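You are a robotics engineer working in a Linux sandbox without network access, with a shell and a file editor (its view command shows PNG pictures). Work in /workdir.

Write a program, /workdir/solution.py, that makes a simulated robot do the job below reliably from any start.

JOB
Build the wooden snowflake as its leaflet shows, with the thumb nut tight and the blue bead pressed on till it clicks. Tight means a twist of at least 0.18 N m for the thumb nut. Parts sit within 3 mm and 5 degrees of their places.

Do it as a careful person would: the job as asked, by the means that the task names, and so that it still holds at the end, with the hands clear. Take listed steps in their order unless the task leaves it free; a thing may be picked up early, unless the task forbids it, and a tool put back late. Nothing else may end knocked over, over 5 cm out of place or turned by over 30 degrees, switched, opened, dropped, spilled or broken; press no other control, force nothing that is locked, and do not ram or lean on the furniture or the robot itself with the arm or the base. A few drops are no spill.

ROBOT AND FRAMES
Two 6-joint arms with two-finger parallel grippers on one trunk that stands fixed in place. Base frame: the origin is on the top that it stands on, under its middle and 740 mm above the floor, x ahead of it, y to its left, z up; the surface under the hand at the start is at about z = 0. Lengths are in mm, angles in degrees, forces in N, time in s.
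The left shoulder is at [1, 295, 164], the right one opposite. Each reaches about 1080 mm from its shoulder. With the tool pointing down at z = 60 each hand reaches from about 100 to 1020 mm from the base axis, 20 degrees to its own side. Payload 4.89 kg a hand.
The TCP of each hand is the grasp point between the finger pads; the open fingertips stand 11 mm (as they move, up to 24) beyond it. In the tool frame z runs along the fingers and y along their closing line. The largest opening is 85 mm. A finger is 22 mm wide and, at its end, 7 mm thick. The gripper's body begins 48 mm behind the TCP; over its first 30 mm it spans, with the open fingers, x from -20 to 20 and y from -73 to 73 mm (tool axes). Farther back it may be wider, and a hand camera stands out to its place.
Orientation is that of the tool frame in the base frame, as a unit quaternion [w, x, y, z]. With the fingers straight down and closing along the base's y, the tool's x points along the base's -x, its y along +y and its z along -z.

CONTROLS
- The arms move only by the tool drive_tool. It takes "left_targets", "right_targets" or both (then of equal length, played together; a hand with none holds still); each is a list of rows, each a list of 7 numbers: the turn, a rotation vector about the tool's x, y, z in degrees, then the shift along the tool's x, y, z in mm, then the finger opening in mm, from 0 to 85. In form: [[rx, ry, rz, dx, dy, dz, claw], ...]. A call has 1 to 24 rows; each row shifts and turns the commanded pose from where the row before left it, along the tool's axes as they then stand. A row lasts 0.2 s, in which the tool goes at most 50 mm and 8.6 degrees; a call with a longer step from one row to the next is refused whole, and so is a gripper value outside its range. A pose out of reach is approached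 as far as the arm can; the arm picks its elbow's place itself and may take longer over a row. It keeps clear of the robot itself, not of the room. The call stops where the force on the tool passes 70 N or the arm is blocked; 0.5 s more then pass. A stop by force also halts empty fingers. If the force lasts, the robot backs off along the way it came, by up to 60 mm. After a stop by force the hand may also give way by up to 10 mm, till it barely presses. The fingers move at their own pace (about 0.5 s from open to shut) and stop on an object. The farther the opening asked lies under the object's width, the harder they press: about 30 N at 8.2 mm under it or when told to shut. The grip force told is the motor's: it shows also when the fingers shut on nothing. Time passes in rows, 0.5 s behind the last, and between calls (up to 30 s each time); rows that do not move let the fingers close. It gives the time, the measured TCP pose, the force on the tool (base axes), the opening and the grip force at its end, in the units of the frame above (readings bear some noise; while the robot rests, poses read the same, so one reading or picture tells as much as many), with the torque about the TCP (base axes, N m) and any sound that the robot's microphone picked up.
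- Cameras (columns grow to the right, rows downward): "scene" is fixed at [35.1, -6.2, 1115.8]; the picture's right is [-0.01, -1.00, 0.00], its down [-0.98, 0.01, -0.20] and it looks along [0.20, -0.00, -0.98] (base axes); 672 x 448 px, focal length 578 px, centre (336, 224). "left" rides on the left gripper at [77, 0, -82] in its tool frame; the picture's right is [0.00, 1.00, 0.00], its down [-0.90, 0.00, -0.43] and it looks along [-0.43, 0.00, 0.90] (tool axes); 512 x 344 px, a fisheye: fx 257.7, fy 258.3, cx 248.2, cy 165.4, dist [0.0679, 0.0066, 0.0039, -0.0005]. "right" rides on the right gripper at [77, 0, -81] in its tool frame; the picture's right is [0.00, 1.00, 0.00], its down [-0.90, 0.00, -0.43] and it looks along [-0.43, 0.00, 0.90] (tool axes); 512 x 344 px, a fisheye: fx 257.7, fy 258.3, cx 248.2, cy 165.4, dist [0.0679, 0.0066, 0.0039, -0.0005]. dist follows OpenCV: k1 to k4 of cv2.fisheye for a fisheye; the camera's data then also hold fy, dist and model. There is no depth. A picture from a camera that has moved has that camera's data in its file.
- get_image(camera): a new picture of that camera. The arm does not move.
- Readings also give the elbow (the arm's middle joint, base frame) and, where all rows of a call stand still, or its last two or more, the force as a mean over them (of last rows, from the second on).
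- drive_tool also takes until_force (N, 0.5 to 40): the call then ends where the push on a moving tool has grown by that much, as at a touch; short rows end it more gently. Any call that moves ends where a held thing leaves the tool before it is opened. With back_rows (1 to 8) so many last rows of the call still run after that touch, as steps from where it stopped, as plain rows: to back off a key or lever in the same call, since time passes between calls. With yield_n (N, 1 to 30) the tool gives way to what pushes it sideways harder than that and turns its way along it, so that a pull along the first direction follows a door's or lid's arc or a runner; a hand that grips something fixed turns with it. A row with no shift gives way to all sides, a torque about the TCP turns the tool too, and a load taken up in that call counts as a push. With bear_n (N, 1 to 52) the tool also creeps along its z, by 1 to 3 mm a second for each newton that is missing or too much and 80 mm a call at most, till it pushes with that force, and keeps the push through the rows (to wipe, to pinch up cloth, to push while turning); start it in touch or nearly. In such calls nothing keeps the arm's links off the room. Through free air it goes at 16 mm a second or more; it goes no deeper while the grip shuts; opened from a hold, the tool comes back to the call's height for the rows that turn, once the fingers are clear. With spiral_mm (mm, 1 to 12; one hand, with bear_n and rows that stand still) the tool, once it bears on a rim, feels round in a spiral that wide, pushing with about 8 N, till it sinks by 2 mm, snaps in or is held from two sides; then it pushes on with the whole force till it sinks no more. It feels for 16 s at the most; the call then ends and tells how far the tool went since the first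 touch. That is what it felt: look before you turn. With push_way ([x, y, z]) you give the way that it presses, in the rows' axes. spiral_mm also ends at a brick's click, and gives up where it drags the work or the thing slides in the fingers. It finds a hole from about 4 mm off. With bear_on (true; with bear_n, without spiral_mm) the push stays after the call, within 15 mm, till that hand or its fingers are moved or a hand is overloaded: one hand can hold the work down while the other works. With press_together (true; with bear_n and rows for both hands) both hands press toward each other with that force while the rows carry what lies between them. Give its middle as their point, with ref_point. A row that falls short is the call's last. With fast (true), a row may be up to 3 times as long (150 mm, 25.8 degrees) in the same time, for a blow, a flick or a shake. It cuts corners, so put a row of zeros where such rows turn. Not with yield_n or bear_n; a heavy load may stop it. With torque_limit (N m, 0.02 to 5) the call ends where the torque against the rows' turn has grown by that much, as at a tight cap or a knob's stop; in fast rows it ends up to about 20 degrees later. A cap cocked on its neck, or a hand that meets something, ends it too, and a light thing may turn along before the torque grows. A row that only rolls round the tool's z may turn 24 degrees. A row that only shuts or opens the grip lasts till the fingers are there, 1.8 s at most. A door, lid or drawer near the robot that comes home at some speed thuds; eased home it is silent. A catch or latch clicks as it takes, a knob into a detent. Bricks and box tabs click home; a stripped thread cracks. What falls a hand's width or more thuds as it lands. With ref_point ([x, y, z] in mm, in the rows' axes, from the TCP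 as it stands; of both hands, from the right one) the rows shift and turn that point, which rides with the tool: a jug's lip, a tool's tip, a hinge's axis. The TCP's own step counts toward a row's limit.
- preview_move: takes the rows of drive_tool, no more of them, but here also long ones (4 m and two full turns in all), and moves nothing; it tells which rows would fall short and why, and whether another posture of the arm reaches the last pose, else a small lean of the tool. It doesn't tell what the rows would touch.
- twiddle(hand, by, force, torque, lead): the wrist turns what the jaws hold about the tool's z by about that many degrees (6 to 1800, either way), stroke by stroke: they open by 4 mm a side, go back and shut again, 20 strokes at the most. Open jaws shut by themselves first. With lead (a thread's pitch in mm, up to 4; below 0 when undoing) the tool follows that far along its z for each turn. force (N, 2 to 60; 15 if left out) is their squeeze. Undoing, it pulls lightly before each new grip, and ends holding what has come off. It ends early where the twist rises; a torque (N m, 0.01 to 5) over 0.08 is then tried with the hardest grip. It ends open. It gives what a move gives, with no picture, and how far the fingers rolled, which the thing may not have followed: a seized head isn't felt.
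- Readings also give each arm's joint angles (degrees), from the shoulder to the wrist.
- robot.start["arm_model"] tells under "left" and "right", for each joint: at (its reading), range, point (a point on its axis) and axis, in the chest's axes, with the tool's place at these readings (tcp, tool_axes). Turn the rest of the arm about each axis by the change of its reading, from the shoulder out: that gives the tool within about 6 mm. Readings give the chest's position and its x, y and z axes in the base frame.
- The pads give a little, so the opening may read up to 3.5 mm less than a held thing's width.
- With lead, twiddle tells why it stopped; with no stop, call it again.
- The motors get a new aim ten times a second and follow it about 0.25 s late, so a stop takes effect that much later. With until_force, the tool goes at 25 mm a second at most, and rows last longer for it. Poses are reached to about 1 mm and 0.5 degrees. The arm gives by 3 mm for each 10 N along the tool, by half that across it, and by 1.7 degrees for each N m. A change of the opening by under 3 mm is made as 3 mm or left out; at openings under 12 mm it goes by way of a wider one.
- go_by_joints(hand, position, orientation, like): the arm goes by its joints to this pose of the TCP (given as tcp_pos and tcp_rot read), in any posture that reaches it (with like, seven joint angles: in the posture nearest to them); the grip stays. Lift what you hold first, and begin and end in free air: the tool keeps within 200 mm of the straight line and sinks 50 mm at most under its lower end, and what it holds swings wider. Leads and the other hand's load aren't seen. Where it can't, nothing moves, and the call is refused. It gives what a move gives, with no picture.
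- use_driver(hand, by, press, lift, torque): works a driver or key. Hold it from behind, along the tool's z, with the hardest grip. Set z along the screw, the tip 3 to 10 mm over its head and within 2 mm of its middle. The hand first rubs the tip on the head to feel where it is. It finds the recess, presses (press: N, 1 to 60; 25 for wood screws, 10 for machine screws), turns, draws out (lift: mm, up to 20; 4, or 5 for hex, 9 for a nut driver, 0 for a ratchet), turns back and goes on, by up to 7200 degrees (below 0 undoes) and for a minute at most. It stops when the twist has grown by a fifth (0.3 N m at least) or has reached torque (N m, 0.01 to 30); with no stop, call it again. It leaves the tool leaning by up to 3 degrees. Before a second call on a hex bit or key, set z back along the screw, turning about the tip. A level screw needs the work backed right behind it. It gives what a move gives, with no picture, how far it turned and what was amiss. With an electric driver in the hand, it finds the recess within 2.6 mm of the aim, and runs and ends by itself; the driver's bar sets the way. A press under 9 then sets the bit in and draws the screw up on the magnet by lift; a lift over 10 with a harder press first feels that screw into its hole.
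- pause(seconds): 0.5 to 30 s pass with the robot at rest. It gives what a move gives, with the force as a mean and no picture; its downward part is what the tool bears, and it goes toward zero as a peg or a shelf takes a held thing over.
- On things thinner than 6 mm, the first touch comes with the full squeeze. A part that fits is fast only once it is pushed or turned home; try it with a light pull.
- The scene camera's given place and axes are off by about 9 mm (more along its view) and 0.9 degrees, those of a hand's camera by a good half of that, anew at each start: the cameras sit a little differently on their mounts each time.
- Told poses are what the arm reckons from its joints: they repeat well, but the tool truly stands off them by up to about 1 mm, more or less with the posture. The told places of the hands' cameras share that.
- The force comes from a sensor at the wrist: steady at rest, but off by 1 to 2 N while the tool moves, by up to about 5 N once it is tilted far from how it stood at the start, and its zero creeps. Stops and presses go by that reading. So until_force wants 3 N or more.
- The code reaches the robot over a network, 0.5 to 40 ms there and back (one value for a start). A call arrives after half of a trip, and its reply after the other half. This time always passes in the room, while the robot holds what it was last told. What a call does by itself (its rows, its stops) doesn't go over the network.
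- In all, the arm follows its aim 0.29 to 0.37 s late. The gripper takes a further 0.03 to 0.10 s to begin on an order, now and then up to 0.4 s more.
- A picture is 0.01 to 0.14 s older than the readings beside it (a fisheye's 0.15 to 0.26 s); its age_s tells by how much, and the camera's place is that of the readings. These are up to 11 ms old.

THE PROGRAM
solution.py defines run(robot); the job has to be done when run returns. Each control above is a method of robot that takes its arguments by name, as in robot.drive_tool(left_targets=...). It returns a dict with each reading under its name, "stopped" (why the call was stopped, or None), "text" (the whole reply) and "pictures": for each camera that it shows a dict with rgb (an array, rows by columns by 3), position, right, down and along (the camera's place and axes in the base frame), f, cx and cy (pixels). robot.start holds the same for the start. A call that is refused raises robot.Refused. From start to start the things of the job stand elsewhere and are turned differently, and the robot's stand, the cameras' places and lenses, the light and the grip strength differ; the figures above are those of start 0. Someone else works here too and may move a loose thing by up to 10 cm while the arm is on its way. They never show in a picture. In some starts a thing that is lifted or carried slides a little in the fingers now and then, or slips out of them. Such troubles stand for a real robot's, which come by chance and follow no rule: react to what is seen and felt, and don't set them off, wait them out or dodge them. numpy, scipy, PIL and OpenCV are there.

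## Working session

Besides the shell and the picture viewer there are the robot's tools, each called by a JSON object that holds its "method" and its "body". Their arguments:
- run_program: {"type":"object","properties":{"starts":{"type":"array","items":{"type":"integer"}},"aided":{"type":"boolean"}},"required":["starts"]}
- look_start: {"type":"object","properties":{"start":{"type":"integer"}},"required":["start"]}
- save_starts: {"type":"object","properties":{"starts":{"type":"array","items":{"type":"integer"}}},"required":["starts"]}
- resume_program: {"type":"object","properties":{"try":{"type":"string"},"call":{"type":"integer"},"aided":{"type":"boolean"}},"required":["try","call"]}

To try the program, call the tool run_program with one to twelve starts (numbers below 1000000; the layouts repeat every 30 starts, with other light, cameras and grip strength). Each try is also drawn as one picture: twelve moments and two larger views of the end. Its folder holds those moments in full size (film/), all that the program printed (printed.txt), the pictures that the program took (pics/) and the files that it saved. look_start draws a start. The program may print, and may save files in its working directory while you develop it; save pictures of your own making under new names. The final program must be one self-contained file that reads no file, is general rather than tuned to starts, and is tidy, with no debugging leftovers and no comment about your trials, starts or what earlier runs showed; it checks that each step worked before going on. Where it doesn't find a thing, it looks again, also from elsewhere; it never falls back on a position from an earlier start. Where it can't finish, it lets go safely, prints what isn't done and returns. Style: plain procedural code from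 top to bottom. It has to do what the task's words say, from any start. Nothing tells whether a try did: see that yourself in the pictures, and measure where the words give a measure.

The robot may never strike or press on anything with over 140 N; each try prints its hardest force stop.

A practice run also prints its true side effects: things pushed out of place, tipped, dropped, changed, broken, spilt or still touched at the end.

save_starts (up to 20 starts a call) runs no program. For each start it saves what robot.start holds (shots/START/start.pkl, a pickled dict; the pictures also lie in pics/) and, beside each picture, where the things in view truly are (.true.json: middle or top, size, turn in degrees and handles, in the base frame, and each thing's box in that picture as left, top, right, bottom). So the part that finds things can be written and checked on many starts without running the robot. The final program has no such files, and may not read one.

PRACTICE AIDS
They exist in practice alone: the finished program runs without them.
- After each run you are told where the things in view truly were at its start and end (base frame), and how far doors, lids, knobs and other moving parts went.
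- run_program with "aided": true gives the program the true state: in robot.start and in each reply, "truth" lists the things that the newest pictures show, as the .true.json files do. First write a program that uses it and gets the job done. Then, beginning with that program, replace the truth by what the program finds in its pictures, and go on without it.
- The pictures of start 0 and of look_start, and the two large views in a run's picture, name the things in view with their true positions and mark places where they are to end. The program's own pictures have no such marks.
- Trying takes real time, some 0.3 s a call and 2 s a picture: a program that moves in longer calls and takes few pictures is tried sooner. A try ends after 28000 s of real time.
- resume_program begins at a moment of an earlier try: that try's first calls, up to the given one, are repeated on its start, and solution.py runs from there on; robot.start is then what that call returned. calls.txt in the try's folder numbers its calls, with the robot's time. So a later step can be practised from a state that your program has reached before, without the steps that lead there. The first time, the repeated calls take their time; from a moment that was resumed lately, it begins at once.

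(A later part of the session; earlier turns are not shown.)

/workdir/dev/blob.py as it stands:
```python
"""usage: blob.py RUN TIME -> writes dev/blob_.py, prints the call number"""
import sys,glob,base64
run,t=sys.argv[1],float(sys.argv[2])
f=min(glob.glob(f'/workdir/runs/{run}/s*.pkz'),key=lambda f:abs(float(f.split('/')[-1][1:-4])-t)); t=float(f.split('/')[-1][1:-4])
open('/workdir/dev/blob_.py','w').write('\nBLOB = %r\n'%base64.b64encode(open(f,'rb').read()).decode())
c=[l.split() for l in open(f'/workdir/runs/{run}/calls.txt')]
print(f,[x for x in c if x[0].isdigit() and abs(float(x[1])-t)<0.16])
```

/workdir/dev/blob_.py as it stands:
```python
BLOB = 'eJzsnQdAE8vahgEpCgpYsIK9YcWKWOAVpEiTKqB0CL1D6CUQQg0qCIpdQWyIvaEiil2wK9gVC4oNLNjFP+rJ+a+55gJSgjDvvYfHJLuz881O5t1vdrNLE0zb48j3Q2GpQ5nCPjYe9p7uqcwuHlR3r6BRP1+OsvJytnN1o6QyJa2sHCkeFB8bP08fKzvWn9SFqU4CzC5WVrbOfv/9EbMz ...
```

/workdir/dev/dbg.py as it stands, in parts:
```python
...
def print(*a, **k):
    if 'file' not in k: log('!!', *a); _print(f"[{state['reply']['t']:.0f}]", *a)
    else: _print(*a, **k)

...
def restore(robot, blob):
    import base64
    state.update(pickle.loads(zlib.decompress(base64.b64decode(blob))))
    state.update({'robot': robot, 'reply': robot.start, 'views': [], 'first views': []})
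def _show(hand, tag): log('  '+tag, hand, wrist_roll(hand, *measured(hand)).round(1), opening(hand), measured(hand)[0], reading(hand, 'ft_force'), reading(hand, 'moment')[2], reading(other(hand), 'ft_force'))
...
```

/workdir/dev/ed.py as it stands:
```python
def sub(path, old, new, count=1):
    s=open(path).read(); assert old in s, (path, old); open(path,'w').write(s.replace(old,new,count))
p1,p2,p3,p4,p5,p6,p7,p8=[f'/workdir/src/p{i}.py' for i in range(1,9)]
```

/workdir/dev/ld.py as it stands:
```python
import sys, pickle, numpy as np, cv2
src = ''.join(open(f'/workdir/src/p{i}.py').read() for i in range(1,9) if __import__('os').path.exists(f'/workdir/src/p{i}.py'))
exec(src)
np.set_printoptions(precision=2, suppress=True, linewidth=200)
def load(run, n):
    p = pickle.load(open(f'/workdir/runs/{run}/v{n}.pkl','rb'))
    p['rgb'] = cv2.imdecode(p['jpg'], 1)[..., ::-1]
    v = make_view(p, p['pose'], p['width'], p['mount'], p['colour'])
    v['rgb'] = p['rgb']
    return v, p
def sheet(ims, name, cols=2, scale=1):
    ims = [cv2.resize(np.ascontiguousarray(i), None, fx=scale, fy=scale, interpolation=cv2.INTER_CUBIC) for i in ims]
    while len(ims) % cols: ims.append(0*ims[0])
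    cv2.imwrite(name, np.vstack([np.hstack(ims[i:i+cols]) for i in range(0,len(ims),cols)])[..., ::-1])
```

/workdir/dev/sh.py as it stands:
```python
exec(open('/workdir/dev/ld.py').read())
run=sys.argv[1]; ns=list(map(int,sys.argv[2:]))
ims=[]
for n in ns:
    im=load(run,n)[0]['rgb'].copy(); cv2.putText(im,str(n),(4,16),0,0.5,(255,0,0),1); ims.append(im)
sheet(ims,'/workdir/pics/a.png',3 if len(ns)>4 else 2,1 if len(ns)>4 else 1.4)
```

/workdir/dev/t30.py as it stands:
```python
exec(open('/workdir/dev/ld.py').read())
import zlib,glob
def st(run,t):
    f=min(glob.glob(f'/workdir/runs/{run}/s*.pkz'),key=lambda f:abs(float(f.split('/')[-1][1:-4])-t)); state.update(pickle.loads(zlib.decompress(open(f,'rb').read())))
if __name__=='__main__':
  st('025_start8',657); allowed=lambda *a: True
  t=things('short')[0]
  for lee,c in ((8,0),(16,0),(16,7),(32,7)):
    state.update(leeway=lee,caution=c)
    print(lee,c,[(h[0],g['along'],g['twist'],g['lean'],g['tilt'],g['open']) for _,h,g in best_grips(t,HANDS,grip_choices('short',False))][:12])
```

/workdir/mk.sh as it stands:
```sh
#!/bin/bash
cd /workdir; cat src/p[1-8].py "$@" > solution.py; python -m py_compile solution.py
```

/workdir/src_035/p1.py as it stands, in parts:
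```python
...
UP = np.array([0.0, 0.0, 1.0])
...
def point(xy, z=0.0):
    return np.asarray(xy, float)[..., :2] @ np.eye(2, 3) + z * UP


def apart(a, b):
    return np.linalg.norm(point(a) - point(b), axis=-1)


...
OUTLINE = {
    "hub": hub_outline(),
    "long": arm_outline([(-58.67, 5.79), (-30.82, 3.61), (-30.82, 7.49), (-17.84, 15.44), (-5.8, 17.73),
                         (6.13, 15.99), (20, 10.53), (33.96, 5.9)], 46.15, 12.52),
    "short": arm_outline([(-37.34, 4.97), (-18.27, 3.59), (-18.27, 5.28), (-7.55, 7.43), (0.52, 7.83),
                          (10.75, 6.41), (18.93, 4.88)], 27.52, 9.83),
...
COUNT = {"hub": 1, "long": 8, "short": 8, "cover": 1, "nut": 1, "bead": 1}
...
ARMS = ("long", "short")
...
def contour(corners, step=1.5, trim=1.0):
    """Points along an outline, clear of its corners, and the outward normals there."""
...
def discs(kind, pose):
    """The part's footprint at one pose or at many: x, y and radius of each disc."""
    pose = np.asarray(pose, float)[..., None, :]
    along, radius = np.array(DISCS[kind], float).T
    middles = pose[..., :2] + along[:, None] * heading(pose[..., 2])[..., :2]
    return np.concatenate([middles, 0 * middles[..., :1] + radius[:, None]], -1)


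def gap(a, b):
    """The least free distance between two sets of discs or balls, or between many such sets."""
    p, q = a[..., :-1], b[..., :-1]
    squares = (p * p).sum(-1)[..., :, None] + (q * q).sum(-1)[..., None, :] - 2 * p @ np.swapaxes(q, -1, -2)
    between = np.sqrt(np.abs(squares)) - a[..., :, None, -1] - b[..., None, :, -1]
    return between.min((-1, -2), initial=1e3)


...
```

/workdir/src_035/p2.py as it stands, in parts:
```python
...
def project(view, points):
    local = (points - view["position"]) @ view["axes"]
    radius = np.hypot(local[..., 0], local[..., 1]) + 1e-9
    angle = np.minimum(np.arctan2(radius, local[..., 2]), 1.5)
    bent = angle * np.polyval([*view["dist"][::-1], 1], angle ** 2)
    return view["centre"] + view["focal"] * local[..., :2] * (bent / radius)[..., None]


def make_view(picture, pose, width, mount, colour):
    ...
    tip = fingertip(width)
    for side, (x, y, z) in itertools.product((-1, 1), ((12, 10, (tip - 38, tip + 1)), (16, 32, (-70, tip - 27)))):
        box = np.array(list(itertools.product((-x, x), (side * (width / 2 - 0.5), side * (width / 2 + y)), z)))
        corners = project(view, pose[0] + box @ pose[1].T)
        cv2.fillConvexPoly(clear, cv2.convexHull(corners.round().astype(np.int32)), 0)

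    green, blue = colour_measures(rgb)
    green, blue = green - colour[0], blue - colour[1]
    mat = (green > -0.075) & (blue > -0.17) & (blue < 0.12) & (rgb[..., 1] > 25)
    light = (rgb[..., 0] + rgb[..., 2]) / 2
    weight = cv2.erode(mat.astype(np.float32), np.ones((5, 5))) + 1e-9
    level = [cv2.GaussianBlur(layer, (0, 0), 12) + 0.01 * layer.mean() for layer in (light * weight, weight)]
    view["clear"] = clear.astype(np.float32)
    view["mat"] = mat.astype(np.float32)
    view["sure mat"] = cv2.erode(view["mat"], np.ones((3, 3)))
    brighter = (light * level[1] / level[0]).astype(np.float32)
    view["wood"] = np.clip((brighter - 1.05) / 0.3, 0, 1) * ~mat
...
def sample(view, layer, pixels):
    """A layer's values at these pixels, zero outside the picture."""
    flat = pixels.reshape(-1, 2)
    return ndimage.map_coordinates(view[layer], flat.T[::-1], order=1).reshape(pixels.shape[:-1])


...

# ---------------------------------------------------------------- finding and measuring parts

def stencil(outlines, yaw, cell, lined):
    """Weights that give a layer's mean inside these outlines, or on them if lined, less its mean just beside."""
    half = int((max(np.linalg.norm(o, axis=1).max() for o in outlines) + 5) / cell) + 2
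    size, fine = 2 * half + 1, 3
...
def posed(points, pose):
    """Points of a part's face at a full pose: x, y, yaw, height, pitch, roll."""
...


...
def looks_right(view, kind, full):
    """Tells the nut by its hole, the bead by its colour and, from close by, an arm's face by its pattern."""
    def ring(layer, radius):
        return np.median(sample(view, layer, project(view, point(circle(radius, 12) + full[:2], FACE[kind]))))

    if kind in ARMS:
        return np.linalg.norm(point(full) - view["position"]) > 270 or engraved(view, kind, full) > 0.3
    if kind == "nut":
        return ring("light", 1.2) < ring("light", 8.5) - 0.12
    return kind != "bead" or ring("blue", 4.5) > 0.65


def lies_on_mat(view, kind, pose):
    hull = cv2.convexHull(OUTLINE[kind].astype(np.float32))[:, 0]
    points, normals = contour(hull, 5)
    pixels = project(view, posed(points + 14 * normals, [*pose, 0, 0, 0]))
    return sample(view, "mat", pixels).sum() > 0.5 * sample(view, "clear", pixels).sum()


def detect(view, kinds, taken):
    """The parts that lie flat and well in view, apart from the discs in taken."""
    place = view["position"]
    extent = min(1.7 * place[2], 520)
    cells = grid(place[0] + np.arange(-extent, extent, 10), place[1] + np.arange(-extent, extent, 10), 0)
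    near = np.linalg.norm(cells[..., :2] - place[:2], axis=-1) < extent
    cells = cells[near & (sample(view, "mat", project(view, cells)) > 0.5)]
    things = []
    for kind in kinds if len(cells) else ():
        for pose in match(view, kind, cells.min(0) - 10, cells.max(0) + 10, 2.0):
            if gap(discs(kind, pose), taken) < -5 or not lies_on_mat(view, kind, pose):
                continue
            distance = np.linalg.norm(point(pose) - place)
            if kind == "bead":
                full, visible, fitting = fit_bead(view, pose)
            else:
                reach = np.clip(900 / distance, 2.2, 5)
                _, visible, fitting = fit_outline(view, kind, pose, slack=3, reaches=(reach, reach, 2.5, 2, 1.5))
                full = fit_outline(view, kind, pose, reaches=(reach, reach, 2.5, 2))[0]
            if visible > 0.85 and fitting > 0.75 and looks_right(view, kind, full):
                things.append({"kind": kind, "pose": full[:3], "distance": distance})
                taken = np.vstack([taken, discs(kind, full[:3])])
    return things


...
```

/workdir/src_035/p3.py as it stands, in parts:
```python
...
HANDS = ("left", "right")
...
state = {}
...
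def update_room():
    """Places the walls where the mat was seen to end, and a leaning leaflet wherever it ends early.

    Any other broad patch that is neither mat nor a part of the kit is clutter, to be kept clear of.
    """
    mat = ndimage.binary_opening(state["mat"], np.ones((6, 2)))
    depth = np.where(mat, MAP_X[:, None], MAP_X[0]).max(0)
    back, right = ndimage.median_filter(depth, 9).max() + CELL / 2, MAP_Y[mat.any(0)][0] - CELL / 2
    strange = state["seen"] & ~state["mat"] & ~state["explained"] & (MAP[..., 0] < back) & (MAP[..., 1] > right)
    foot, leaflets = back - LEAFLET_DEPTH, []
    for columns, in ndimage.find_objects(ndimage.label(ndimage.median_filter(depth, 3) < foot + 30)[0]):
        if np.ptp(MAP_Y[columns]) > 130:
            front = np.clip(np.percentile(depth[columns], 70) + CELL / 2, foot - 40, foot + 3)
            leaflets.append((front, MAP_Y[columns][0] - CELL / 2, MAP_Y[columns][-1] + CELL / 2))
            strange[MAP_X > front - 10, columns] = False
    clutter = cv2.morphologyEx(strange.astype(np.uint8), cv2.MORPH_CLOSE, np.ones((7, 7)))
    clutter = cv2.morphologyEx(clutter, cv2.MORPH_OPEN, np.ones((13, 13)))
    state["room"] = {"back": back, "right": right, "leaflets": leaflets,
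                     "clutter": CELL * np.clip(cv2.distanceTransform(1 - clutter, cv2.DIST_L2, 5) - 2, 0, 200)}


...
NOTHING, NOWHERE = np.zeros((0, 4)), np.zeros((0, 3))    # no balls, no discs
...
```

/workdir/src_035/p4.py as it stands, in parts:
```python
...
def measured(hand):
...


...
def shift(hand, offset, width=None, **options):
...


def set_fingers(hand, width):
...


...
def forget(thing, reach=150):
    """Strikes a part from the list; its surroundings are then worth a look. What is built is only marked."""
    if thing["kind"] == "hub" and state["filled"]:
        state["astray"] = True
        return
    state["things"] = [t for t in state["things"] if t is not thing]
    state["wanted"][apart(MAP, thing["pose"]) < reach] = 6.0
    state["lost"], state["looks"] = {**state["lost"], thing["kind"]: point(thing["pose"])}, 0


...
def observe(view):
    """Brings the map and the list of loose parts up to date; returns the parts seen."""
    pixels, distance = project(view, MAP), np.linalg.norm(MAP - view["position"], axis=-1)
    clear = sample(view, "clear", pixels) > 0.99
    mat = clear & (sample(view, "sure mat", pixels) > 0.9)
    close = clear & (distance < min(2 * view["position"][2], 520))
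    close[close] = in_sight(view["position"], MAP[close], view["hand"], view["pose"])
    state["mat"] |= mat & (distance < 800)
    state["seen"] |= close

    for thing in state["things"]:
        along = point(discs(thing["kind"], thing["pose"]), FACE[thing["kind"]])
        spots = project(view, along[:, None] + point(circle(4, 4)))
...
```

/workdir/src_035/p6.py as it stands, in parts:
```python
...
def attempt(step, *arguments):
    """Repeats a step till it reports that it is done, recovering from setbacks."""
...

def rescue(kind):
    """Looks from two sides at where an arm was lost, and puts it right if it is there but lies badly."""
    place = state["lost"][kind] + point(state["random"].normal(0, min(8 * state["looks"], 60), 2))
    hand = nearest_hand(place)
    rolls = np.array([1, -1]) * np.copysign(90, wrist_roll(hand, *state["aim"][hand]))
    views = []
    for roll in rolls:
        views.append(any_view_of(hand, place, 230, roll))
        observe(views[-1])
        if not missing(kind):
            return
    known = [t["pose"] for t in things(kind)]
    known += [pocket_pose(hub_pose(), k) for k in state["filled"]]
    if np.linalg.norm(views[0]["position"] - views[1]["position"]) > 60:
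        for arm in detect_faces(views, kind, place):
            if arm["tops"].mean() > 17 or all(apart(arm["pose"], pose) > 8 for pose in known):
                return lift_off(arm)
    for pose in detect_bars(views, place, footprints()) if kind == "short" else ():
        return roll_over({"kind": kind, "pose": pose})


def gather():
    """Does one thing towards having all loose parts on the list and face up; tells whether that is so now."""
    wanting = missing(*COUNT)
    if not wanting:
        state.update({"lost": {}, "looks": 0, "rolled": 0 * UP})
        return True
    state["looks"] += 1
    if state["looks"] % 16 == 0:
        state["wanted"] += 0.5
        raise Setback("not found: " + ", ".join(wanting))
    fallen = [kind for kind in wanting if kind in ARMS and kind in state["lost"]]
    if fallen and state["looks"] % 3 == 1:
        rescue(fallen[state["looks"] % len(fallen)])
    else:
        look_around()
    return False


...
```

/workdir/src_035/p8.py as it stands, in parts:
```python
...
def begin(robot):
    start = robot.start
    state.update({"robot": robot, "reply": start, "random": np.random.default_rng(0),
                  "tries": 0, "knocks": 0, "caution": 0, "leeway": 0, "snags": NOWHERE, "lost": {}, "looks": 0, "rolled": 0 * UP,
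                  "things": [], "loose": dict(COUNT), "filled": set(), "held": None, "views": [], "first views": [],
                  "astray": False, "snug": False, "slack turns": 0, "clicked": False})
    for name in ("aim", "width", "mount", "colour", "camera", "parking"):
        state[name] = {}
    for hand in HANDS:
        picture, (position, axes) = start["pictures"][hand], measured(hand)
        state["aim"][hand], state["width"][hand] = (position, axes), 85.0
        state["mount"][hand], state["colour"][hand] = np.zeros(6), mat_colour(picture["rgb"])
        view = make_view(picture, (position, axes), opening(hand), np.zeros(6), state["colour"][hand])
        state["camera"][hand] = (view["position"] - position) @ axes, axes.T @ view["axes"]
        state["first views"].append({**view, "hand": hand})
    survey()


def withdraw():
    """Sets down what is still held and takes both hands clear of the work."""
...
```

View /workdir/pics/a.png

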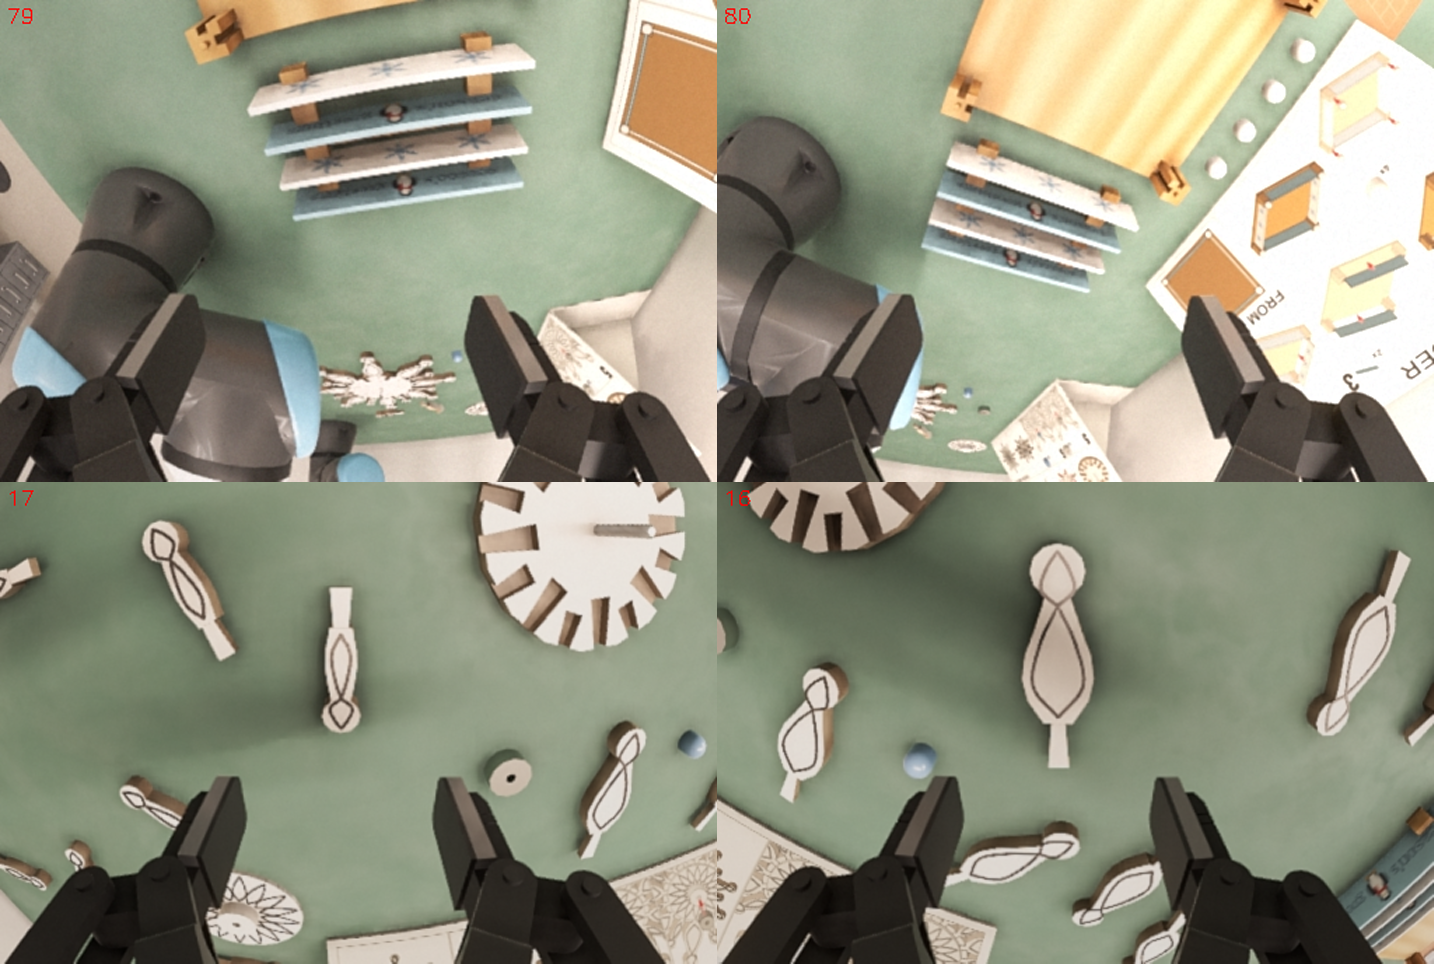

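```bash
cd /workdir; cat > dev/t41.py <<'EOF'
__name__='x'; exec(open('/workdir/dev/t30.py').read())
v,p=load('036_start41',80)
im=v['rgb'].copy(); im[v['sure mat']>0.5]=(im[v['sure mat']>0.5]*0.4+np.array([150,0,150])).astype(np.uint8)
px=project(v,np.array([[940.,600,0],[900,590,0]])); print(px,[v['rgb'][int(y),int(x)] for x,y in px], v['rgb'][150,250], p['colour'])
sheet([im],'/workdir/pics/a.png',1,1.5)
def share(view, kind, pose):
    hull = cv2.convexHull(OUTLINE[kind].astype(np.float32))[:, 0]
    points, normals = contour(hull, 5)
    pixels = project(view, posed(points + 14 * normals, [*pose, 0, 0, 0]))
    return sample(view, "mat", pixels).sum() / sample(view, "clear", pixels).sum()
for run in ('036_start41','036_start28','036_start32','036_start29'):
  for n in (8,9,10,12,15,16,17,18,20):
    v,p=load(run,n)
    print(run,n,[(t['kind'][0],int(t['distance']),round(float(share(v,t['kind'],t['pose'])),2)) for t in detect(v,list(COUNT),NOWHERE)])
EOF
python dev/t41.py; grep -B12 -A14 "has not clicked" runs/036_start29/log.txt | cut -c1-220; grep -B6 -A5 "out of reach" runs/036_start32/log.txt | cut -c1-260;  grep -B8 -A1 -E "did not drop|has shifted" runs/036_start36/log.txt runs/036_start41/log.txt -h| cut -c1-200
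```

```text
[[456.26 188.39]
 [447.4  187.48]] [array([255, 253, 206], dtype=uint8), array([255, 254, 236], dtype=uint8)] [78 78 70] (np.float32(0.12917852), np.float32(-0.081967354))
036_start41 8 [('h', 179, 1.0), ('s', 271, 0.74)]
036_start41 9 [('h', 200, 1.0), ('l', 258, 0.98), ('s', 280, 0.97)]
036_start41 10 [('h', 249, 1.0), ('l', 337, 0.82), ('s', 370, 0.83), ('s', 318, 0.99)]
036_start41 12 [('h', 251, 1.0), ('l', 319, 0.98), ('l', 423, 0.64), ('s', 308, 0.98), ('n', 333, 0.92), ('b', 350, 1.27)]
036_start41 15 [('s', 319, 1.0), ('s', 354, 1.0)]
036_start41 16 [('l', 188, 1.0), ('l', 265, 0.98), ('l', 254, 0.83), ('b', 226, 1.17)]
036_start41 17 [('s', 188, 1.0), ('s', 195, 1.0), ('s', 420, 0.66), ('n', 240, 1.23), ('b', 337, 0.84)]
036_start41 18 [('l', 189, 1.0), ('l', 243, 0.96), ('n', 204, 1.0), ('b', 193, 1.0)]
036_start41 20 [('l', 187, 1.0), ('l', 219, 1.12), ('b', 250, 0.94)]
036_start28 8 [('h', 249, 1.0), ('l', 338, 0.98), ('l', 252, 1.0), ('l', 325, 0.97), ('s', 409, 0.95), ('s', 388, 1.31), ('b', 312, 1.0)]
036_start28 9 [('h', 178, 1.03), ('s', 232, 0.95), ('s', 261, 0.94)]
036_start28 10 [('h', 249, 1.0), ('l', 274, 1.0), ('l', 300, 1.0), ('l', 326, 0.95), ('b', 264, 1.09)]
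036_start28 12 [('h', 200, 1.0), ('s', 320, 1.28), ('b', 256, 0.99)]
036_start28 15 [('l', 283, 0.97), ('l', 198, 1.0)]
036_start28 16 [('l', 201, 1.0), ('l', 232, 1.02), ('s', 259, 0.98), ('s', 277, 0.99)]
036_start28 17 [('l', 200, 1.0), ('l', 272, 0.97)]
036_start28 18 [('h', 199, 1.0), ('s', 339, 0.97), ('b', 243, 1.0)]
036_start28 20 []
036_start32 8 [('h', 250, 1.0), ('l', 246, 1.0), ('l', 387, 0.98), ('l', 309, 1.01), ('s', 312, 1.0), ('s', 367, 0.98), ('n', 417, 0.83)]
036_start32 9 [('h', 182, 1.01)]
036_start32 10 [('h', 251, 1.0), ('l', 330, 0.98), ('l', 307, 0.99), ('l', 296, 0.99), ('l', 396, 0.64), ('s', 238, 1.0)]
036_start32 12 [('h', 200, 1.0), ('s', 246, 1.0), ('s', 311, 0.97)]
036_start32 15 [('l', 602, 0.66), ('s', 391, 1.0), ('s', 411, 1.0), ('s', 382, 1.0), ('s', 356, 1.0), ('s', 420, 1.0), ('n', 378, 1.0), ('b', 363, 1.0)]
036_start32 16 [('l', 192, 1.0)]
036_start32 17 [('s', 191, 1.0)]
036_start32 18 [('s', 196, 1.0)]
036_start32 20 [('h', 191, 1.0), ('c', 284, 1.11)]
036_start29 8 [('h', 252, 1.0), ('l', 247, 1.0), ('l', 313, 0.97), ('l', 379, 0.96), ('n', 335, 0.9)]
036_start29 9 [('h', 182, 1.03), ('s', 212, 1.0), ('s', 242, 1.06)]
036_start29 10 [('h', 252, 1.0), ('l', 297, 1.0), ('l', 355, 0.71), ('l', 411, 0.64)]
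036_start29 12 [('h', 202, 1.0), ('n', 287, 0.87)]
036_start29 15 [('l', 246, 0.94), ('s', 190, 1.0), ('n', 237, 1.0)]
036_start29 16 [('s', 189, 1.0), ('s', 259, 0.95), ('n', 208, 1.0)]
036_start29 17 [('s', 258, 0.87), ('s', 297, 0.69), ('n', 188, 1.0)]
036_start29 18 [('h', 191, 1.0)]
036_start29 20 []
[1034]   bead 91 [0.21 1.17] (0.84158355, 0.625)
[1034]   fit 91 flake d [-0.27  0.02] -2.53 z -0.0 [0. 0.] vis 0.57 fit 0.72 725
[1034]   fit 91 hub d [-0.08 -0.07] -0.95 z 0.0 [ 0. -0.] vis 0.79 fit 1.0 80
[1034] hub 91 [348.04   0.19  26.2 ]
[1038]   step right 60.3 17.6 [348.5  -0.8  68.9] [-1.  -0.9 -1.3] 0.01 [-0.2 -0.1 -0.4]
[1038]   sink 43.3 [-0.01  0.33] right 60.3 17.6 [348.5  -0.8  68.9] [-1.  -0.9 -1.3] 0.01 [-0.2 -0.1 -0.4]
[1043]   fit 92 flake d [-0.31  0.06] -0.8 z -0.0 [0. 0.] vis 0.97 fit 0.88 736
[1043]   fit 92 hub d [-0.21 -0.27] -0.96 z 0.0 [ 0. -0.] vis 1.0 fit 1.0 80
[1043] hub 92 [347.67  -0.23  26.2 ]
[1043] obs 92 right [269.  20. 268.] seen  list h
[1048]   drive right [347.9  -0.6  84.8] [ 0.3 -1.4  0.8] ["stopped in row 4 (right hand): the force on the tool changed by as much as was asked; the commanded pose now lies on the row's line, as far along as the tool go
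[1048]   step right 40.4 0.0 [347.9  -0.6  84.8] [ 0.3 -1.4  0.8] 0.0 [-0.2 -0.1 -0.3]
[1059] !! press_bead: the bead has not clicked
[1062]   fit 93 flake d [0.14 0.18] -0.83 z -0.0 [0. 0.] vis 0.99 fit 0.89 736
[1062]   fit 93 hub d [ 0.24 -0.16] -0.87 z 0.0 [0. 0.] vis 1.0 fit 1.0 80
[1062] hub 93 [348.    -0.05  26.17]
[1062] obs 93 right [265. -26. 283.] seen  list h
[1067]   drive right [347.7   0.5  83.6] [-0.9 -0.7 -0.1] ["stopped in row 5 (right hand): the force on the tool changed by as much as was asked; the commanded pose now lies on the row's line, as far along as the tool go
[1076]   drive right [346.1  -2.  109.9] [-0.2 -1.2 -1.3] ['heard: snap']
[1076]   pressed right 40.1 0.0 [346.1  -2.  109.9] [-0.2 -1.2 -1.3] -0.01 [-0.3 -0.5 -0.3]
[1078]   fit 94 flake d [-1.04 -0.14] -1.03 z -0.0 [0. 0.] vis 0.98 fit 0.86 736
[1078]   fit 94 hub d [ 0.26 -0.16] -0.67 z 0.0 [ 0. -0.] vis 1.0 fit 1.0 80
[1078] hub 94 [347.44  -0.67  25.97]
[1078] obs 94 right [270. -25. 269.] seen  list h
[1084]   fit 95 flake d [-0.01  0.43] -1.04 z -0.0 [-0.  0.] vis 0.97 fit 0.85 736
[1084]   fit 95 hub d [ 0.09 -0.1 ] -0.78 z 0.0 [-0. -0.] vis 1.0 fit 1.0 80
[1084] hub 95 [347.36  -0.34  25.96]
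[641]   fit 70 short d [0.05 0.11] -0.07 z 0.0 [-0. -0.] vis 0.96 fit 1.0 48
[644] SEATED right 3
[649] obs 71 right [ 191. -363.  230.] seen snb list bchns
[649] plan right 3 [[229.0, -318.0, 134.0], [303.0, -303.0, 115.0], [242.0, -394.0, 59.0]]
[661] took right short [ 224.67 -360.69  298.07] cost 120 w 19.6 30.6 [37.6  0.1 28.9]
[661] plan right 3 [[242.0, -393.0, 59.0], [240.0, -295.0, 59.0], [224.0, -148.0, 59.0]]
[662]   drive right [ 243.1 -390.3   58.4] [ 0.2 -1.6 -0.5] ["right hand out of reach, approached as far as the arm can: row 1 (row 1: the arm would meet the robot's body; short by 7.0 mm and 1.0 degrees)"]
[662] !! fit_arm: the right hand was stopped: out of reach
[671] put [ 210.   -115.    332.06]
[677] obs 72 right [160. -89. 183.] seen s list bchns
[684] took right short [ 208.66 -114.71  -27.69] cost 0 w 19.6 31.0 [30.69  0.04 26.4 ]
[684] plan right 5 [[235.0, -129.0, 56.0], [298.0, -109.0, 56.0], [331.0, -89.0, 56.0], [401.0, 15.0, 57.0], [494.0, 128.0, 56.0]]
[690]   fit 73 short d [-0.75  0.12] -0.28 z 0.41 [-0.25  0.07] vis 0.97 fit 1.0 76
[503]   fit 57 short d [-0.07  0.34] -0.96 z 0.2 [-0.16  0.04] vis 0.96 fit 0.99 76
[503]   fit 57 short d [-0.07  0.34] -0.97 z 0.19 [-0.15  0.04] vis 0.96 fit 0.99 76
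[503]   fit 57 flake d [-0.12 -1.04] -0.02 z -0.0 [ 0. -0.] vis 0.32 fit 0.72 520
[503]   fit 57 hub d [-0.42  0.76] -0.14 z 0.0 [0. 0.] vis 0.17 fit 1.0 284
[503] hub 57 [372.44  49.64  16.35]
[503] obs 57 left [325.  98. 125.] seen  list bchnsssss
[509]   lineup 5.1 [-0.03  0.25] -0.05
[512]   fit 58 short d [ 1.22 -0.58] -8.45 z -0.0 [0. 0.] vis 0.85 fit 0.22 48
[512] !! fit_arm: the arm did not drop into its pocket
[513] plan left 3 [[301.0, 138.0, 54.0], [282.0, 183.0, 55.0], [374.0, 301.0, 56.0]]
--
[536]   fit 61 short d [0.25 0.21] -0.15 z 0.0 [-0. -0.] vis 0.96 fit 1.0 48
[539] SEATED left 3
[539] plan left 3 [[384.0, 161.0, 69.0], [529.0, -216.0, 99.0], [561.0, -279.0, 102.0]]
[544] obs 62 left [ 596. -343.  171.] seen ss list bchnsssss
[551] took left short [ 572.62 -297.81  123.61] cost 0 w 19.6 23.9 [30.59 -0.17 26.2 ]
[551] plan left 4 [[558.0, -273.0, 56.0], [496.0, -262.0, 56.0], [354.0, -96.0, 56.0], [283.0, 160.0, 56.0]]
[559]   fit 63 short d [-1.51  0.43] -6.89 z -0.48 [ 0.33 -0.04] vis 0.92 fit 0.16 76
[559]   fit 63 short d [-0.91 -2.02] 0.63 z -0.06 [-0.02 -0.01] vis 0.89 fit 0.13 76
[559] !! fit_arm: the arm has shifted in the fingers
[567] put [245.   190.    42.24]
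--
[302]   fit 35 long d [ 0.53 -0.07] -4.43 z -0.12 [-0.03  0.1 ] vis 0.89 fit 0.85 62
[302]   fit 35 long d [ 0.5  -0.08] -4.45 z -0.13 [0.15 0.09] vis 0.89 fit 0.98 62
[302]   fit 35 hub d [0.75 0.11] -0.14 z -0.0 [-0. -0.] vis 0.39 fit 1.0 552
[302] hub 35 [249.61 -90.56   1.82]
[302] obs 35 left [205. -95. 132.] seen  list bchlllnsssssssss
[305]   lineup 1.8 [-0.28 -0.17] 0.74
[307]   drive left [163.  -93.5  29.9] [-0.1 -0.4  1.6] ["stopped in row 5 (left hand): the force on the tool changed by as much as was asked; the commanded pose now lies on the row's line, as far alo
[308]   fit 36 long d [-0.72 -1.78] -2.04 z -0.0 [0. 0.] vis 0.7 fit 0.86 20
[308] !! fit_arm: the arm did not drop into its pocket
[317] put [150.   115.   216.89]
```

View /workdir/pics/a.png

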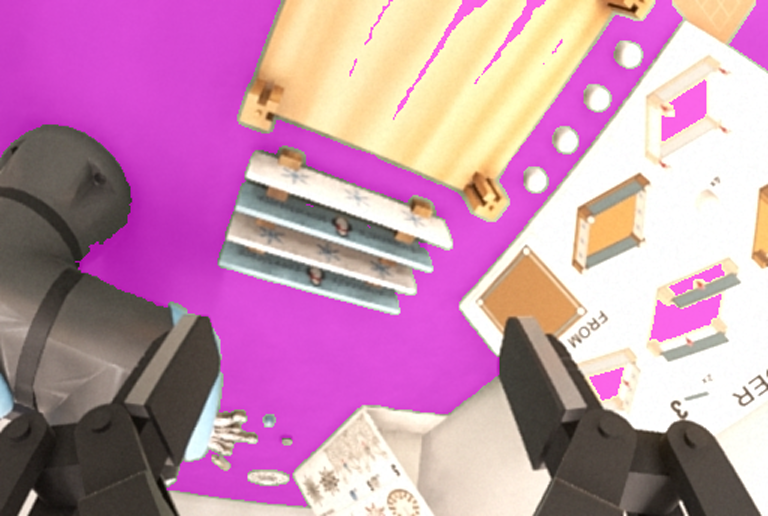

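```bash
cd /workdir; cat > /tmp/e.py <<'EOF'
exec(open('/workdir/dev/ed.py').read())
sub(p2, "(blue < 0.12) & (rgb[..., 1] > 25)", "(blue < 0.12) & (rgb[..., 1] > 25) & (rgb[..., 0] < 238)")
sub(p2, '''    return sample(view, "mat", pixels).sum() > 0.5 * sample(view, "clear", pixels).sum()''',
'''    clear = sample(view, "clear", pixels)
    return sample(view, "mat", pixels) @ clear > 0.5 * clear.sum()''')
sub(p3, '''    mat = ndimage.binary_opening(state["mat"], np.ones((6, 2)))
''', '''    patches = ndimage.label(ndimage.binary_opening(state["mat"], np.ones((6, 2))))[0]
    mat = patches == np.argmax(np.bincount(patches[patches > 0]))
''')
EOF
python /tmp/e.py; sed -i 's|return sample(view, "mat", pixels).sum() / sample|return sample(view, "mat", pixels) @ sample(view, "clear", pixels) / sample|' dev/t41.py; python dev/t41.py | tr -d "'" | cut -c1-200 | grep -E "0\.[0-7]"; python dev/sh.py 036_start36 57 58 63 64
```

```text
 [447.4  187.48]] [array([255, 253, 206], dtype=uint8), array([255, 254, 236], dtype=uint8)] [78 78 70] (np.float32(0.12917852), np.float32(-0.081967354))
036_start41 8 [(h, 179, 1.0), (s, 271, 0.74)]
036_start41 12 [(h, 251, 1.0), (l, 319, 0.98), (l, 423, 0.61), (s, 308, 0.98), (n, 333, 0.92), (b, 350, 0.82)]
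036_start41 17 [(s, 188, 1.0), (s, 195, 1.0), (s, 420, 0.59), (n, 240, 1.0), (b, 337, 0.84)]
036_start32 10 [(h, 251, 1.0), (l, 330, 0.98), (l, 307, 0.99), (l, 296, 0.99), (l, 396, 0.64), (s, 238, 1.0)]
036_start32 15 [(l, 602, 0.66), (s, 391, 1.0), (s, 411, 1.0), (s, 382, 1.0), (s, 356, 1.0), (s, 420, 1.0), (n, 378, 1.0), (b, 363, 1.0)]
036_start29 10 [(h, 252, 1.0), (l, 297, 1.0), (l, 355, 0.71), (l, 411, 0.58)]
036_start29 17 [(s, 258, 0.85), (s, 297, 0.63), (n, 188, 1.0)]
```

View /workdir/pics/a.png

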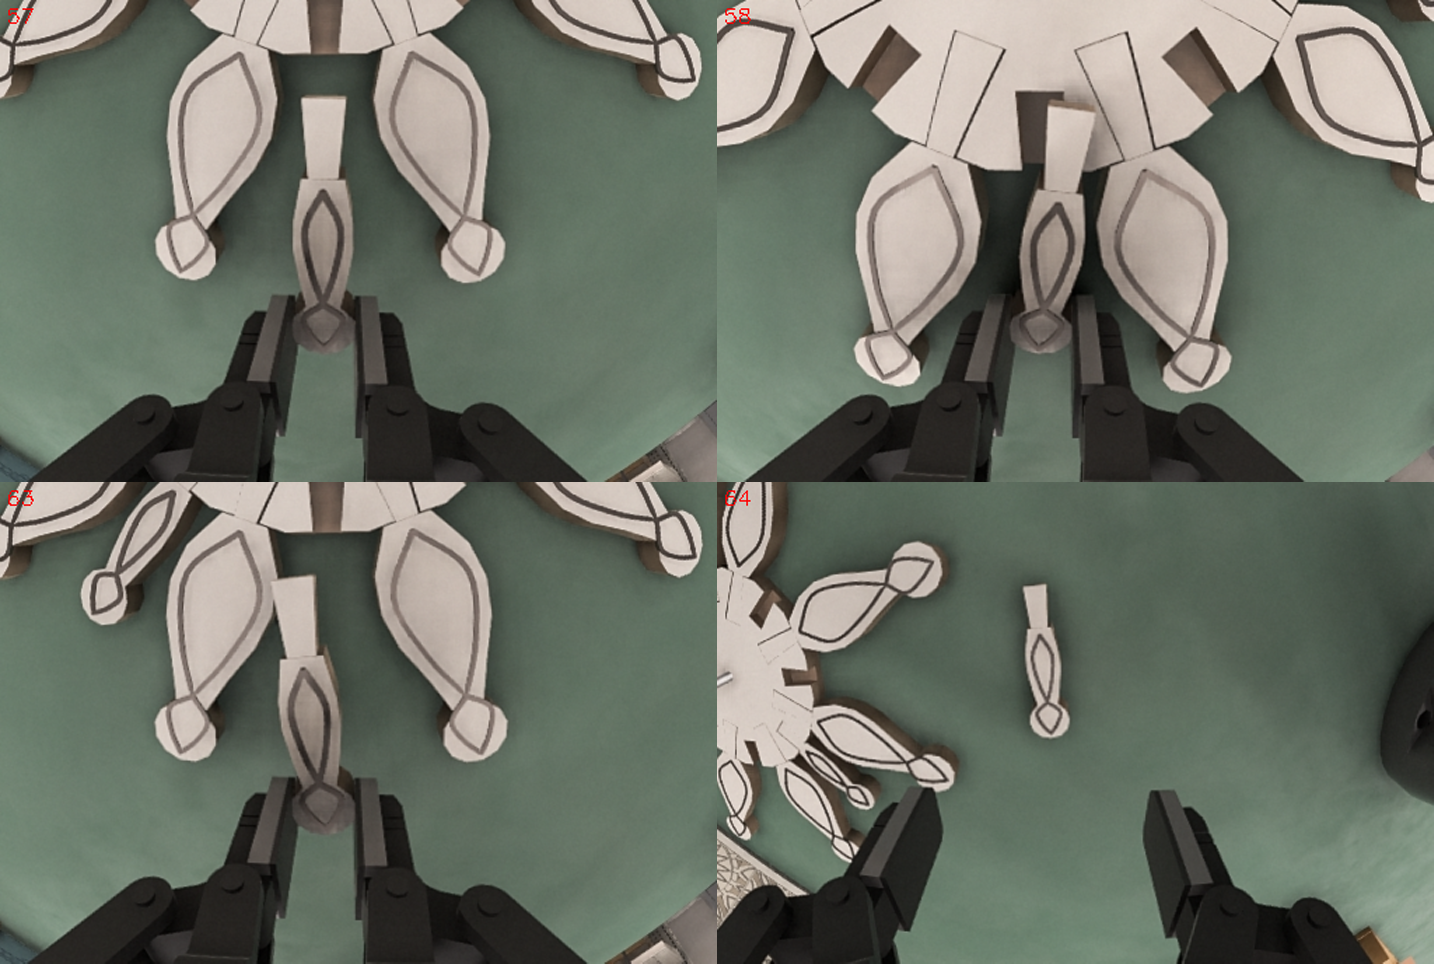

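```bash
cd /workdir; cat > /tmp/e.py <<'EOF'
exec(open('/workdir/dev/ed.py').read())
sub(p2, '''def lies_on_mat(view, kind, pose):
''', '''def mat_around(view, kind, pose):
    """What share of a part's surroundings is mat."""
''')
sub(p2, '''    return sample(view, "mat", pixels) @ clear > 0.5 * clear.sum()''', '''    return sample(view, "mat", pixels) @ clear / max(clear.sum(), 1)''')
sub(p2, '''            if gap(discs(kind, pose), taken) < -5 or not lies_on_mat(view, kind, pose):
                continue
            distance = np.linalg.norm(point(pose) - place)
''', '''            distance = np.linalg.norm(point(pose) - place)
            if gap(discs(kind, pose), taken) < -5 or mat_around(view, kind, pose) < (0.5 if distance < CLOSE else 0.7):
                continue
''')
sub(p2, '''view["position"]) > 270 or''', '''view["position"]) > CLOSE or''')
sub(p2, '''# ---------------------------------------------------------------- finding and measuring parts
''', '''# ---------------------------------------------------------------- finding and measuring parts

CLOSE = 270    # up to this distance a picture shows the engraving

''')
sub(p4, '''    state["lost"], state["looks"] = {**state["lost"], thing["kind"]: point(thing["pose"])}, 0
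''', '''    earlier = [t for t in state["lost"] if t["kind"] != thing["kind"] or apart(t["pose"], thing["pose"]) > 100]
    state["lost"], state["looks"] = [thing] + earlier, 0
''')
sub(p6, '''def rescue(kind):
    """Looks from two sides at where an arm was lost, and puts it right if it is there but lies badly."""
    place = state["lost"][kind] + point(state["random"].normal(0, min(8 * state["looks"], 60), 2))
''', '''def rescue(lost):
    """Looks from two sides at where an arm was lost, and puts it right if it is there but lies badly."""
    kind, place = lost["kind"], point(lost["pose"]) + point(state["random"].normal(0, min(8 * state["looks"], 35), 2))
''')
sub(p6, '''state.update({"lost": {}, "looks": 0, "rolled": 0 * UP})''', '''state.update({"lost": state["lost"][:1], "looks": 0, "rolled": 0 * UP})''')
sub(p6, '''    fallen = [kind for kind in wanting if kind in ARMS and kind in state["lost"]]
    if fallen and state["looks"] % 3 == 1:
        rescue(fallen[state["looks"] % len(fallen)])''', '''    fallen = [lost for lost in state["lost"] if lost["kind"] in wanting and lost["kind"] in ARMS]
    if fallen and state["looks"] % 2:
        rescue(fallen[state["looks"] // 2 % len(fallen)])''')
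sub(p8, '''                  "tries": 0, "knocks": 0, "caution": 0, "leeway": 0, "snags": NOWHERE, "lost": {}, "looks": 0, "rolled": 0 * UP,
''', '''                  "tries": 0, "knocks": 0, "caution": 0, "leeway": 0, "snags": NOWHERE,
                  "lost": [], "looks": 0, "rolled": 0 * UP,
''')
sub('/workdir/dev/dbg.py', "state.update({'robot': robot, 'reply': robot.start, 'views': [], 'first views': []})", "state.update({'robot': robot, 'reply': robot.start, 'views': [], 'first views': [], 'lost': state['lost'] or []})")
EOF
python /tmp/e.py; python dev/blob.py 036_start41 662; cat > dev/r_cont.py <<'EOF'

def run(robot):
    restore(robot, BLOB)
    while state["loose"]["short"]:
        attempt(fit_arm, "short")
    withdraw()
EOF
./mk.sh dev/dbg.py dev/blob_.py dev/r_cont.py; grep -n " 69[789]\.[0-9] s" runs/036_start41/calls.txt; cat dev/slips2.py | head -40
```

```text
/workdir/runs/036_start41/s00662.1.pkz [['426', '662.1', 's', 'drive_tool']]
448:448 699.0 s drive_tool
import re,glob,sys,collections
tot=collections.Counter(); sl=collections.Counter()
for f in sorted(sum([glob.glob(f'/workdir/runs/{p}_*/log.txt') for p in sys.argv[1:]],[])):
    L=open(f).read().split('\n'); n=0; out=[]; kind=None; t0=0
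    for i,l in enumerate(L):
        m=re.match(r'\[(\d+)\] took (\w+) (\w+)',l)
        if m: n+=1; kind=m[3]; tot[kind]+=1; t0=int(m[1])
        m=re.match(r'\[(\d+)\] !! \w+: the (\w+) (part )?(slipped out|has shifted)',l)
        if m:
            k=m[2] if m[3] or m[2] in('cover','nut','bead') else kind
            out.append(f"{k}{'~' if 'shift' in m[4] else ''}+{0 if m[3] else int(m[1])-t0}"); sl[k,m[4]]+=1
    print(f.split('/')[-2],n,*out)
print(tot,sl)
```

{"method": "resume_program", "body": {"try": "036_start41", "call": 426}}

```text
start 41: the program ran to its end; ended at 821 s after 91 calls; force stops 0; side effects: none; picture: runs/037_start41/film.png
truly, at the start (base frame, mm): snowflake hub middle [250.0, -90.0, 25.0], turned -43.0 degrees; long snowflake arm middle [311.0, 62.0, 6.0], turned -152.0 degrees; short snowflake arm middle [376.0, -363.0, 6.0], turned -137.0 degrees; long snowflake arm middle [212.0, 212.0, 6.0], turned 14.0 degrees; short snowflake arm middle [259.0, -535.0, 6.0], turned -28.0 degrees; long snowflake arm middle [177.0, 322.0, 6.0], turned 165.0 degrees; short snowflake arm middle [436.0, -489.0, 6.0], turned 163.0 degrees; long snowflake arm middle [455.0, 93.0, 6.0], turned 144.0 degrees; short snowflake arm middle [245.0, -292.0, 6.0], turned -165.0 degrees; long snowflake arm middle [429.0, -60.0, 6.0], turned 171.0 degrees; short snowflake arm middle [433.0, -592.0, 6.0], turned 62.0 degrees; long snowflake arm middle [438.0, 187.0, 6.0], turned -9.0 degrees; short snowflake arm middle [592.0, -390.0, 6.0], turned 67.0 degrees; long snowflake arm middle [505.0, 266.0, 6.0], turned 11.0 degrees; short snowflake arm middle [297.0, -228.0, 6.0], turned -12.0 degrees; long snowflake arm middle [633.0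, 351.0, 6.0], turned 162.0 degrees
truly, at the end (base frame, mm): snowflake hub middle [250.0, -90.0, 25.0], turned -43.0 degrees; long snowflake arm middle [156.0, -93.0, 6.0], turned -178.0 degrees; short snowflake arm middle [283.0, -165.0, 6.0], turned -66.0 degrees; long snowflake arm middle [344.0, -86.0, 6.0], turned 3.0 degrees; short snowflake arm middle [174.0, -60.0, 6.0], turned 158.0 degrees; long snowflake arm middle [318.0, -154.0, 6.0], turned -42.0 degrees; short snowflake arm middle [326.0, -120.0, 6.0], turned -21.0 degrees; long snowflake arm middle [247.0, 4.0, 6.0], turned 92.0 degrees; short snowflake arm middle [216.0, -16.0, 6.0], turned 115.0 degrees; long snowflake arm middle [186.0, -159.0, 6.0], turned -133.0 degrees; short snowflake arm middle [175.0, -124.0, 6.0], turned -156.0 degrees; long snowflake arm middle [253.0, -184.0, 6.0], turned -87.0 degrees; short snowflake arm middle [221.0, -166.0, 6.0], turned -111.0 degrees; long snowflake arm middle [314.0, -22.0, 6.0], turned 47.0 degrees; short snowflake arm middle [324.0, -57.0, 6.0], turned 25.0 degrees; long snowflake arm middle [182.0, -26.0, 6.0], turned 137.0 degrees
[699] fit_arm: the part slipped out
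[713] fit_arm: the short part is not where it was
```

```bash
cd /workdir; grep -vE "fit |lineup|plan" runs/037_start41/log.txt | cut -c1-200 | head -60
```

```text
[668] obs 1 right [ 217. -419.  189.] seen s list bchnsss
[677] took right short [ 201.25 -420.71  268.77] cost 380 w 74.8 37.6 [-0.09  4.96 19.4 ]
[684] put [ 345.   -330.    276.94]
[689] obs 2 right [ 341. -277.  180.] seen ssc list bchnsss
[697] took right short [ 344.89 -330.78  -83.14] cost 0 w 19.6 28.8 [29.66  0.   25.7 ]
[699]   drive right [ 398.2 -274.9   55.5] [-0.5 -0.4  0.3] ['stopped in row 7 (right hand): the held thing left the tool; the commanded pose is now the measured one']
[699] !! fit_arm: the part slipped out
[710] obs 3 right [473.  17. 176.] seen  list bchnss
[713] obs 4 right [596. -20. 219.] seen nb list bchns
[713] !! fit_arm: the short part is not where it was
[724] obs 5 left [578.  70. 211.] seen n list bchns
[733] obs 6 left [507. -39. 214.] seen b list bchns
[733] FACES [5, 6] [542.31  15.76   0.  ] []
[733] BARS [5, 6] [542.31  15.76   0.  ] []
[740] obs 7 left [435. -32. 307.] seen scn list bchnss
[744] obs 8 left [ 381. -249.  180.] seen ss list bchnss
[751] took left short [ 369.7  -296.84  263.17] cost 0 w 19.6 29.4 [29.79  0.06 26.4 ]
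[760] hub 9 [249.5  -90.72   1.95]
[760] obs 9 left [271. -25. 131.] seen b list bchns
[767] SEATED left 3
[771] obs 11 left [ 295. -276.  189.] seen s list bchns
[778] took left short [ 244.79 -292.72  194.45] cost 280 w 9.7 37.4 [-40.49  -0.    25.2 ]
[785] put [ 355.   -265.    224.82]
[792] obs 12 left [ 392. -234.  178.] seen sc list bchns
[798] took left short [ 354.63 -265.59 -135.29] cost 0 w 19.6 29.9 [31.34 -0.02 25.9 ]
[809] hub 13 [249.21 -90.53   1.97]
[809] obs 13 left [216. -28. 132.] seen  list bchn
[817] SEATED left 5
```

```bash
cd /workdir; cat > dev/r_cont2.py <<'EOF'

def run(robot):
    restore(robot, BLOB)
    for hand in HANDS: state["aim"][hand] = measured(hand)
    state["things"] = [t for t in state["things"] if apart(t["pose"], [201, -420]) > 20]
    set_fingers("right", 40); shift("right", 40 * UP)
    forget({"kind": "short", "pose": np.array([378., -222, 0])})
    while state["loose"]["short"]:
        attempt(fit_arm, "short")
    withdraw()
EOF
./mk.sh dev/dbg.py dev/blob_.py dev/r_cont2.py
```

```text
(no output)
```

{"method": "resume_program", "body": {"try": "036_start41", "call": 448}}

```text
start 41: the program ran to its end; ended at 786 s after 57 calls; force stops 0; side effects: none; picture: runs/038_start41/film.png
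truly, at the start (base frame, mm): snowflake hub middle [250.0, -90.0, 25.0], turned -43.0 degrees; long snowflake arm middle [311.0, 62.0, 6.0], turned -152.0 degrees; short snowflake arm middle [376.0, -363.0, 6.0], turned -137.0 degrees; long snowflake arm middle [212.0, 212.0, 6.0], turned 14.0 degrees; short snowflake arm middle [259.0, -535.0, 6.0], turned -28.0 degrees; long snowflake arm middle [177.0, 322.0, 6.0], turned 165.0 degrees; short snowflake arm middle [436.0, -489.0, 6.0], turned 163.0 degrees; long snowflake arm middle [455.0, 93.0, 6.0], turned 144.0 degrees; short snowflake arm middle [245.0, -292.0, 6.0], turned -165.0 degrees; long snowflake arm middle [429.0, -60.0, 6.0], turned 171.0 degrees; short snowflake arm middle [433.0, -592.0, 6.0], turned 62.0 degrees; long snowflake arm middle [438.0, 187.0, 6.0], turned -9.0 degrees; short snowflake arm middle [592.0, -390.0, 6.0], turned 67.0 degrees; long snowflake arm middle [505.0, 266.0, 6.0], turned 11.0 degrees; short snowflake arm middle [297.0, -228.0, 6.0], turned -12.0 degrees; long snowflake arm middle [633.0, 351.0, 6.0], turned 162.0 degrees
truly, at the end (base frame, mm): snowflake hub middle [249.0, -90.0, 25.0], turned -43.0 degrees; long snowflake arm middle [156.0, -93.0, 6.0], turned -178.0 degrees; short snowflake arm middle [283.0, -165.0, 6.0], turned -66.0 degrees; long snowflake arm middle [344.0, -86.0, 6.0], turned 3.0 degrees; short snowflake arm middle [173.0, -60.0, 6.0], turned 158.0 degrees; long snowflake arm middle [318.0, -154.0, 6.0], turned -42.0 degrees; short snowflake arm middle [326.0, -120.0, 6.0], turned -21.0 degrees; long snowflake arm middle [247.0, 4.0, 6.0], turned 92.0 degrees; short snowflake arm middle [216.0, -16.0, 6.0], turned 115.0 degrees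; long snowflake arm middle [186.0, -159.0, 6.0], turned -133.0 degrees; short snowflake arm middle [175.0, -124.0, 6.0], turned -156.0 degrees; long snowflake arm middle [253.0, -184.0, 6.0], turned -87.0 degrees; short snowflake arm middle [221.0, -166.0, 6.0], turned -111.0 degrees; long snowflake arm middle [314.0, -22.0, 6.0], turned 47.0 degrees; short snowflake arm middle [324.0, -57.0, 6.0], turned 25.0 degrees; long snowflake arm middle [182.0, -26.0, 6.0], turned 137.0 degrees
[712] fit_arm: the short part is not where it was
```

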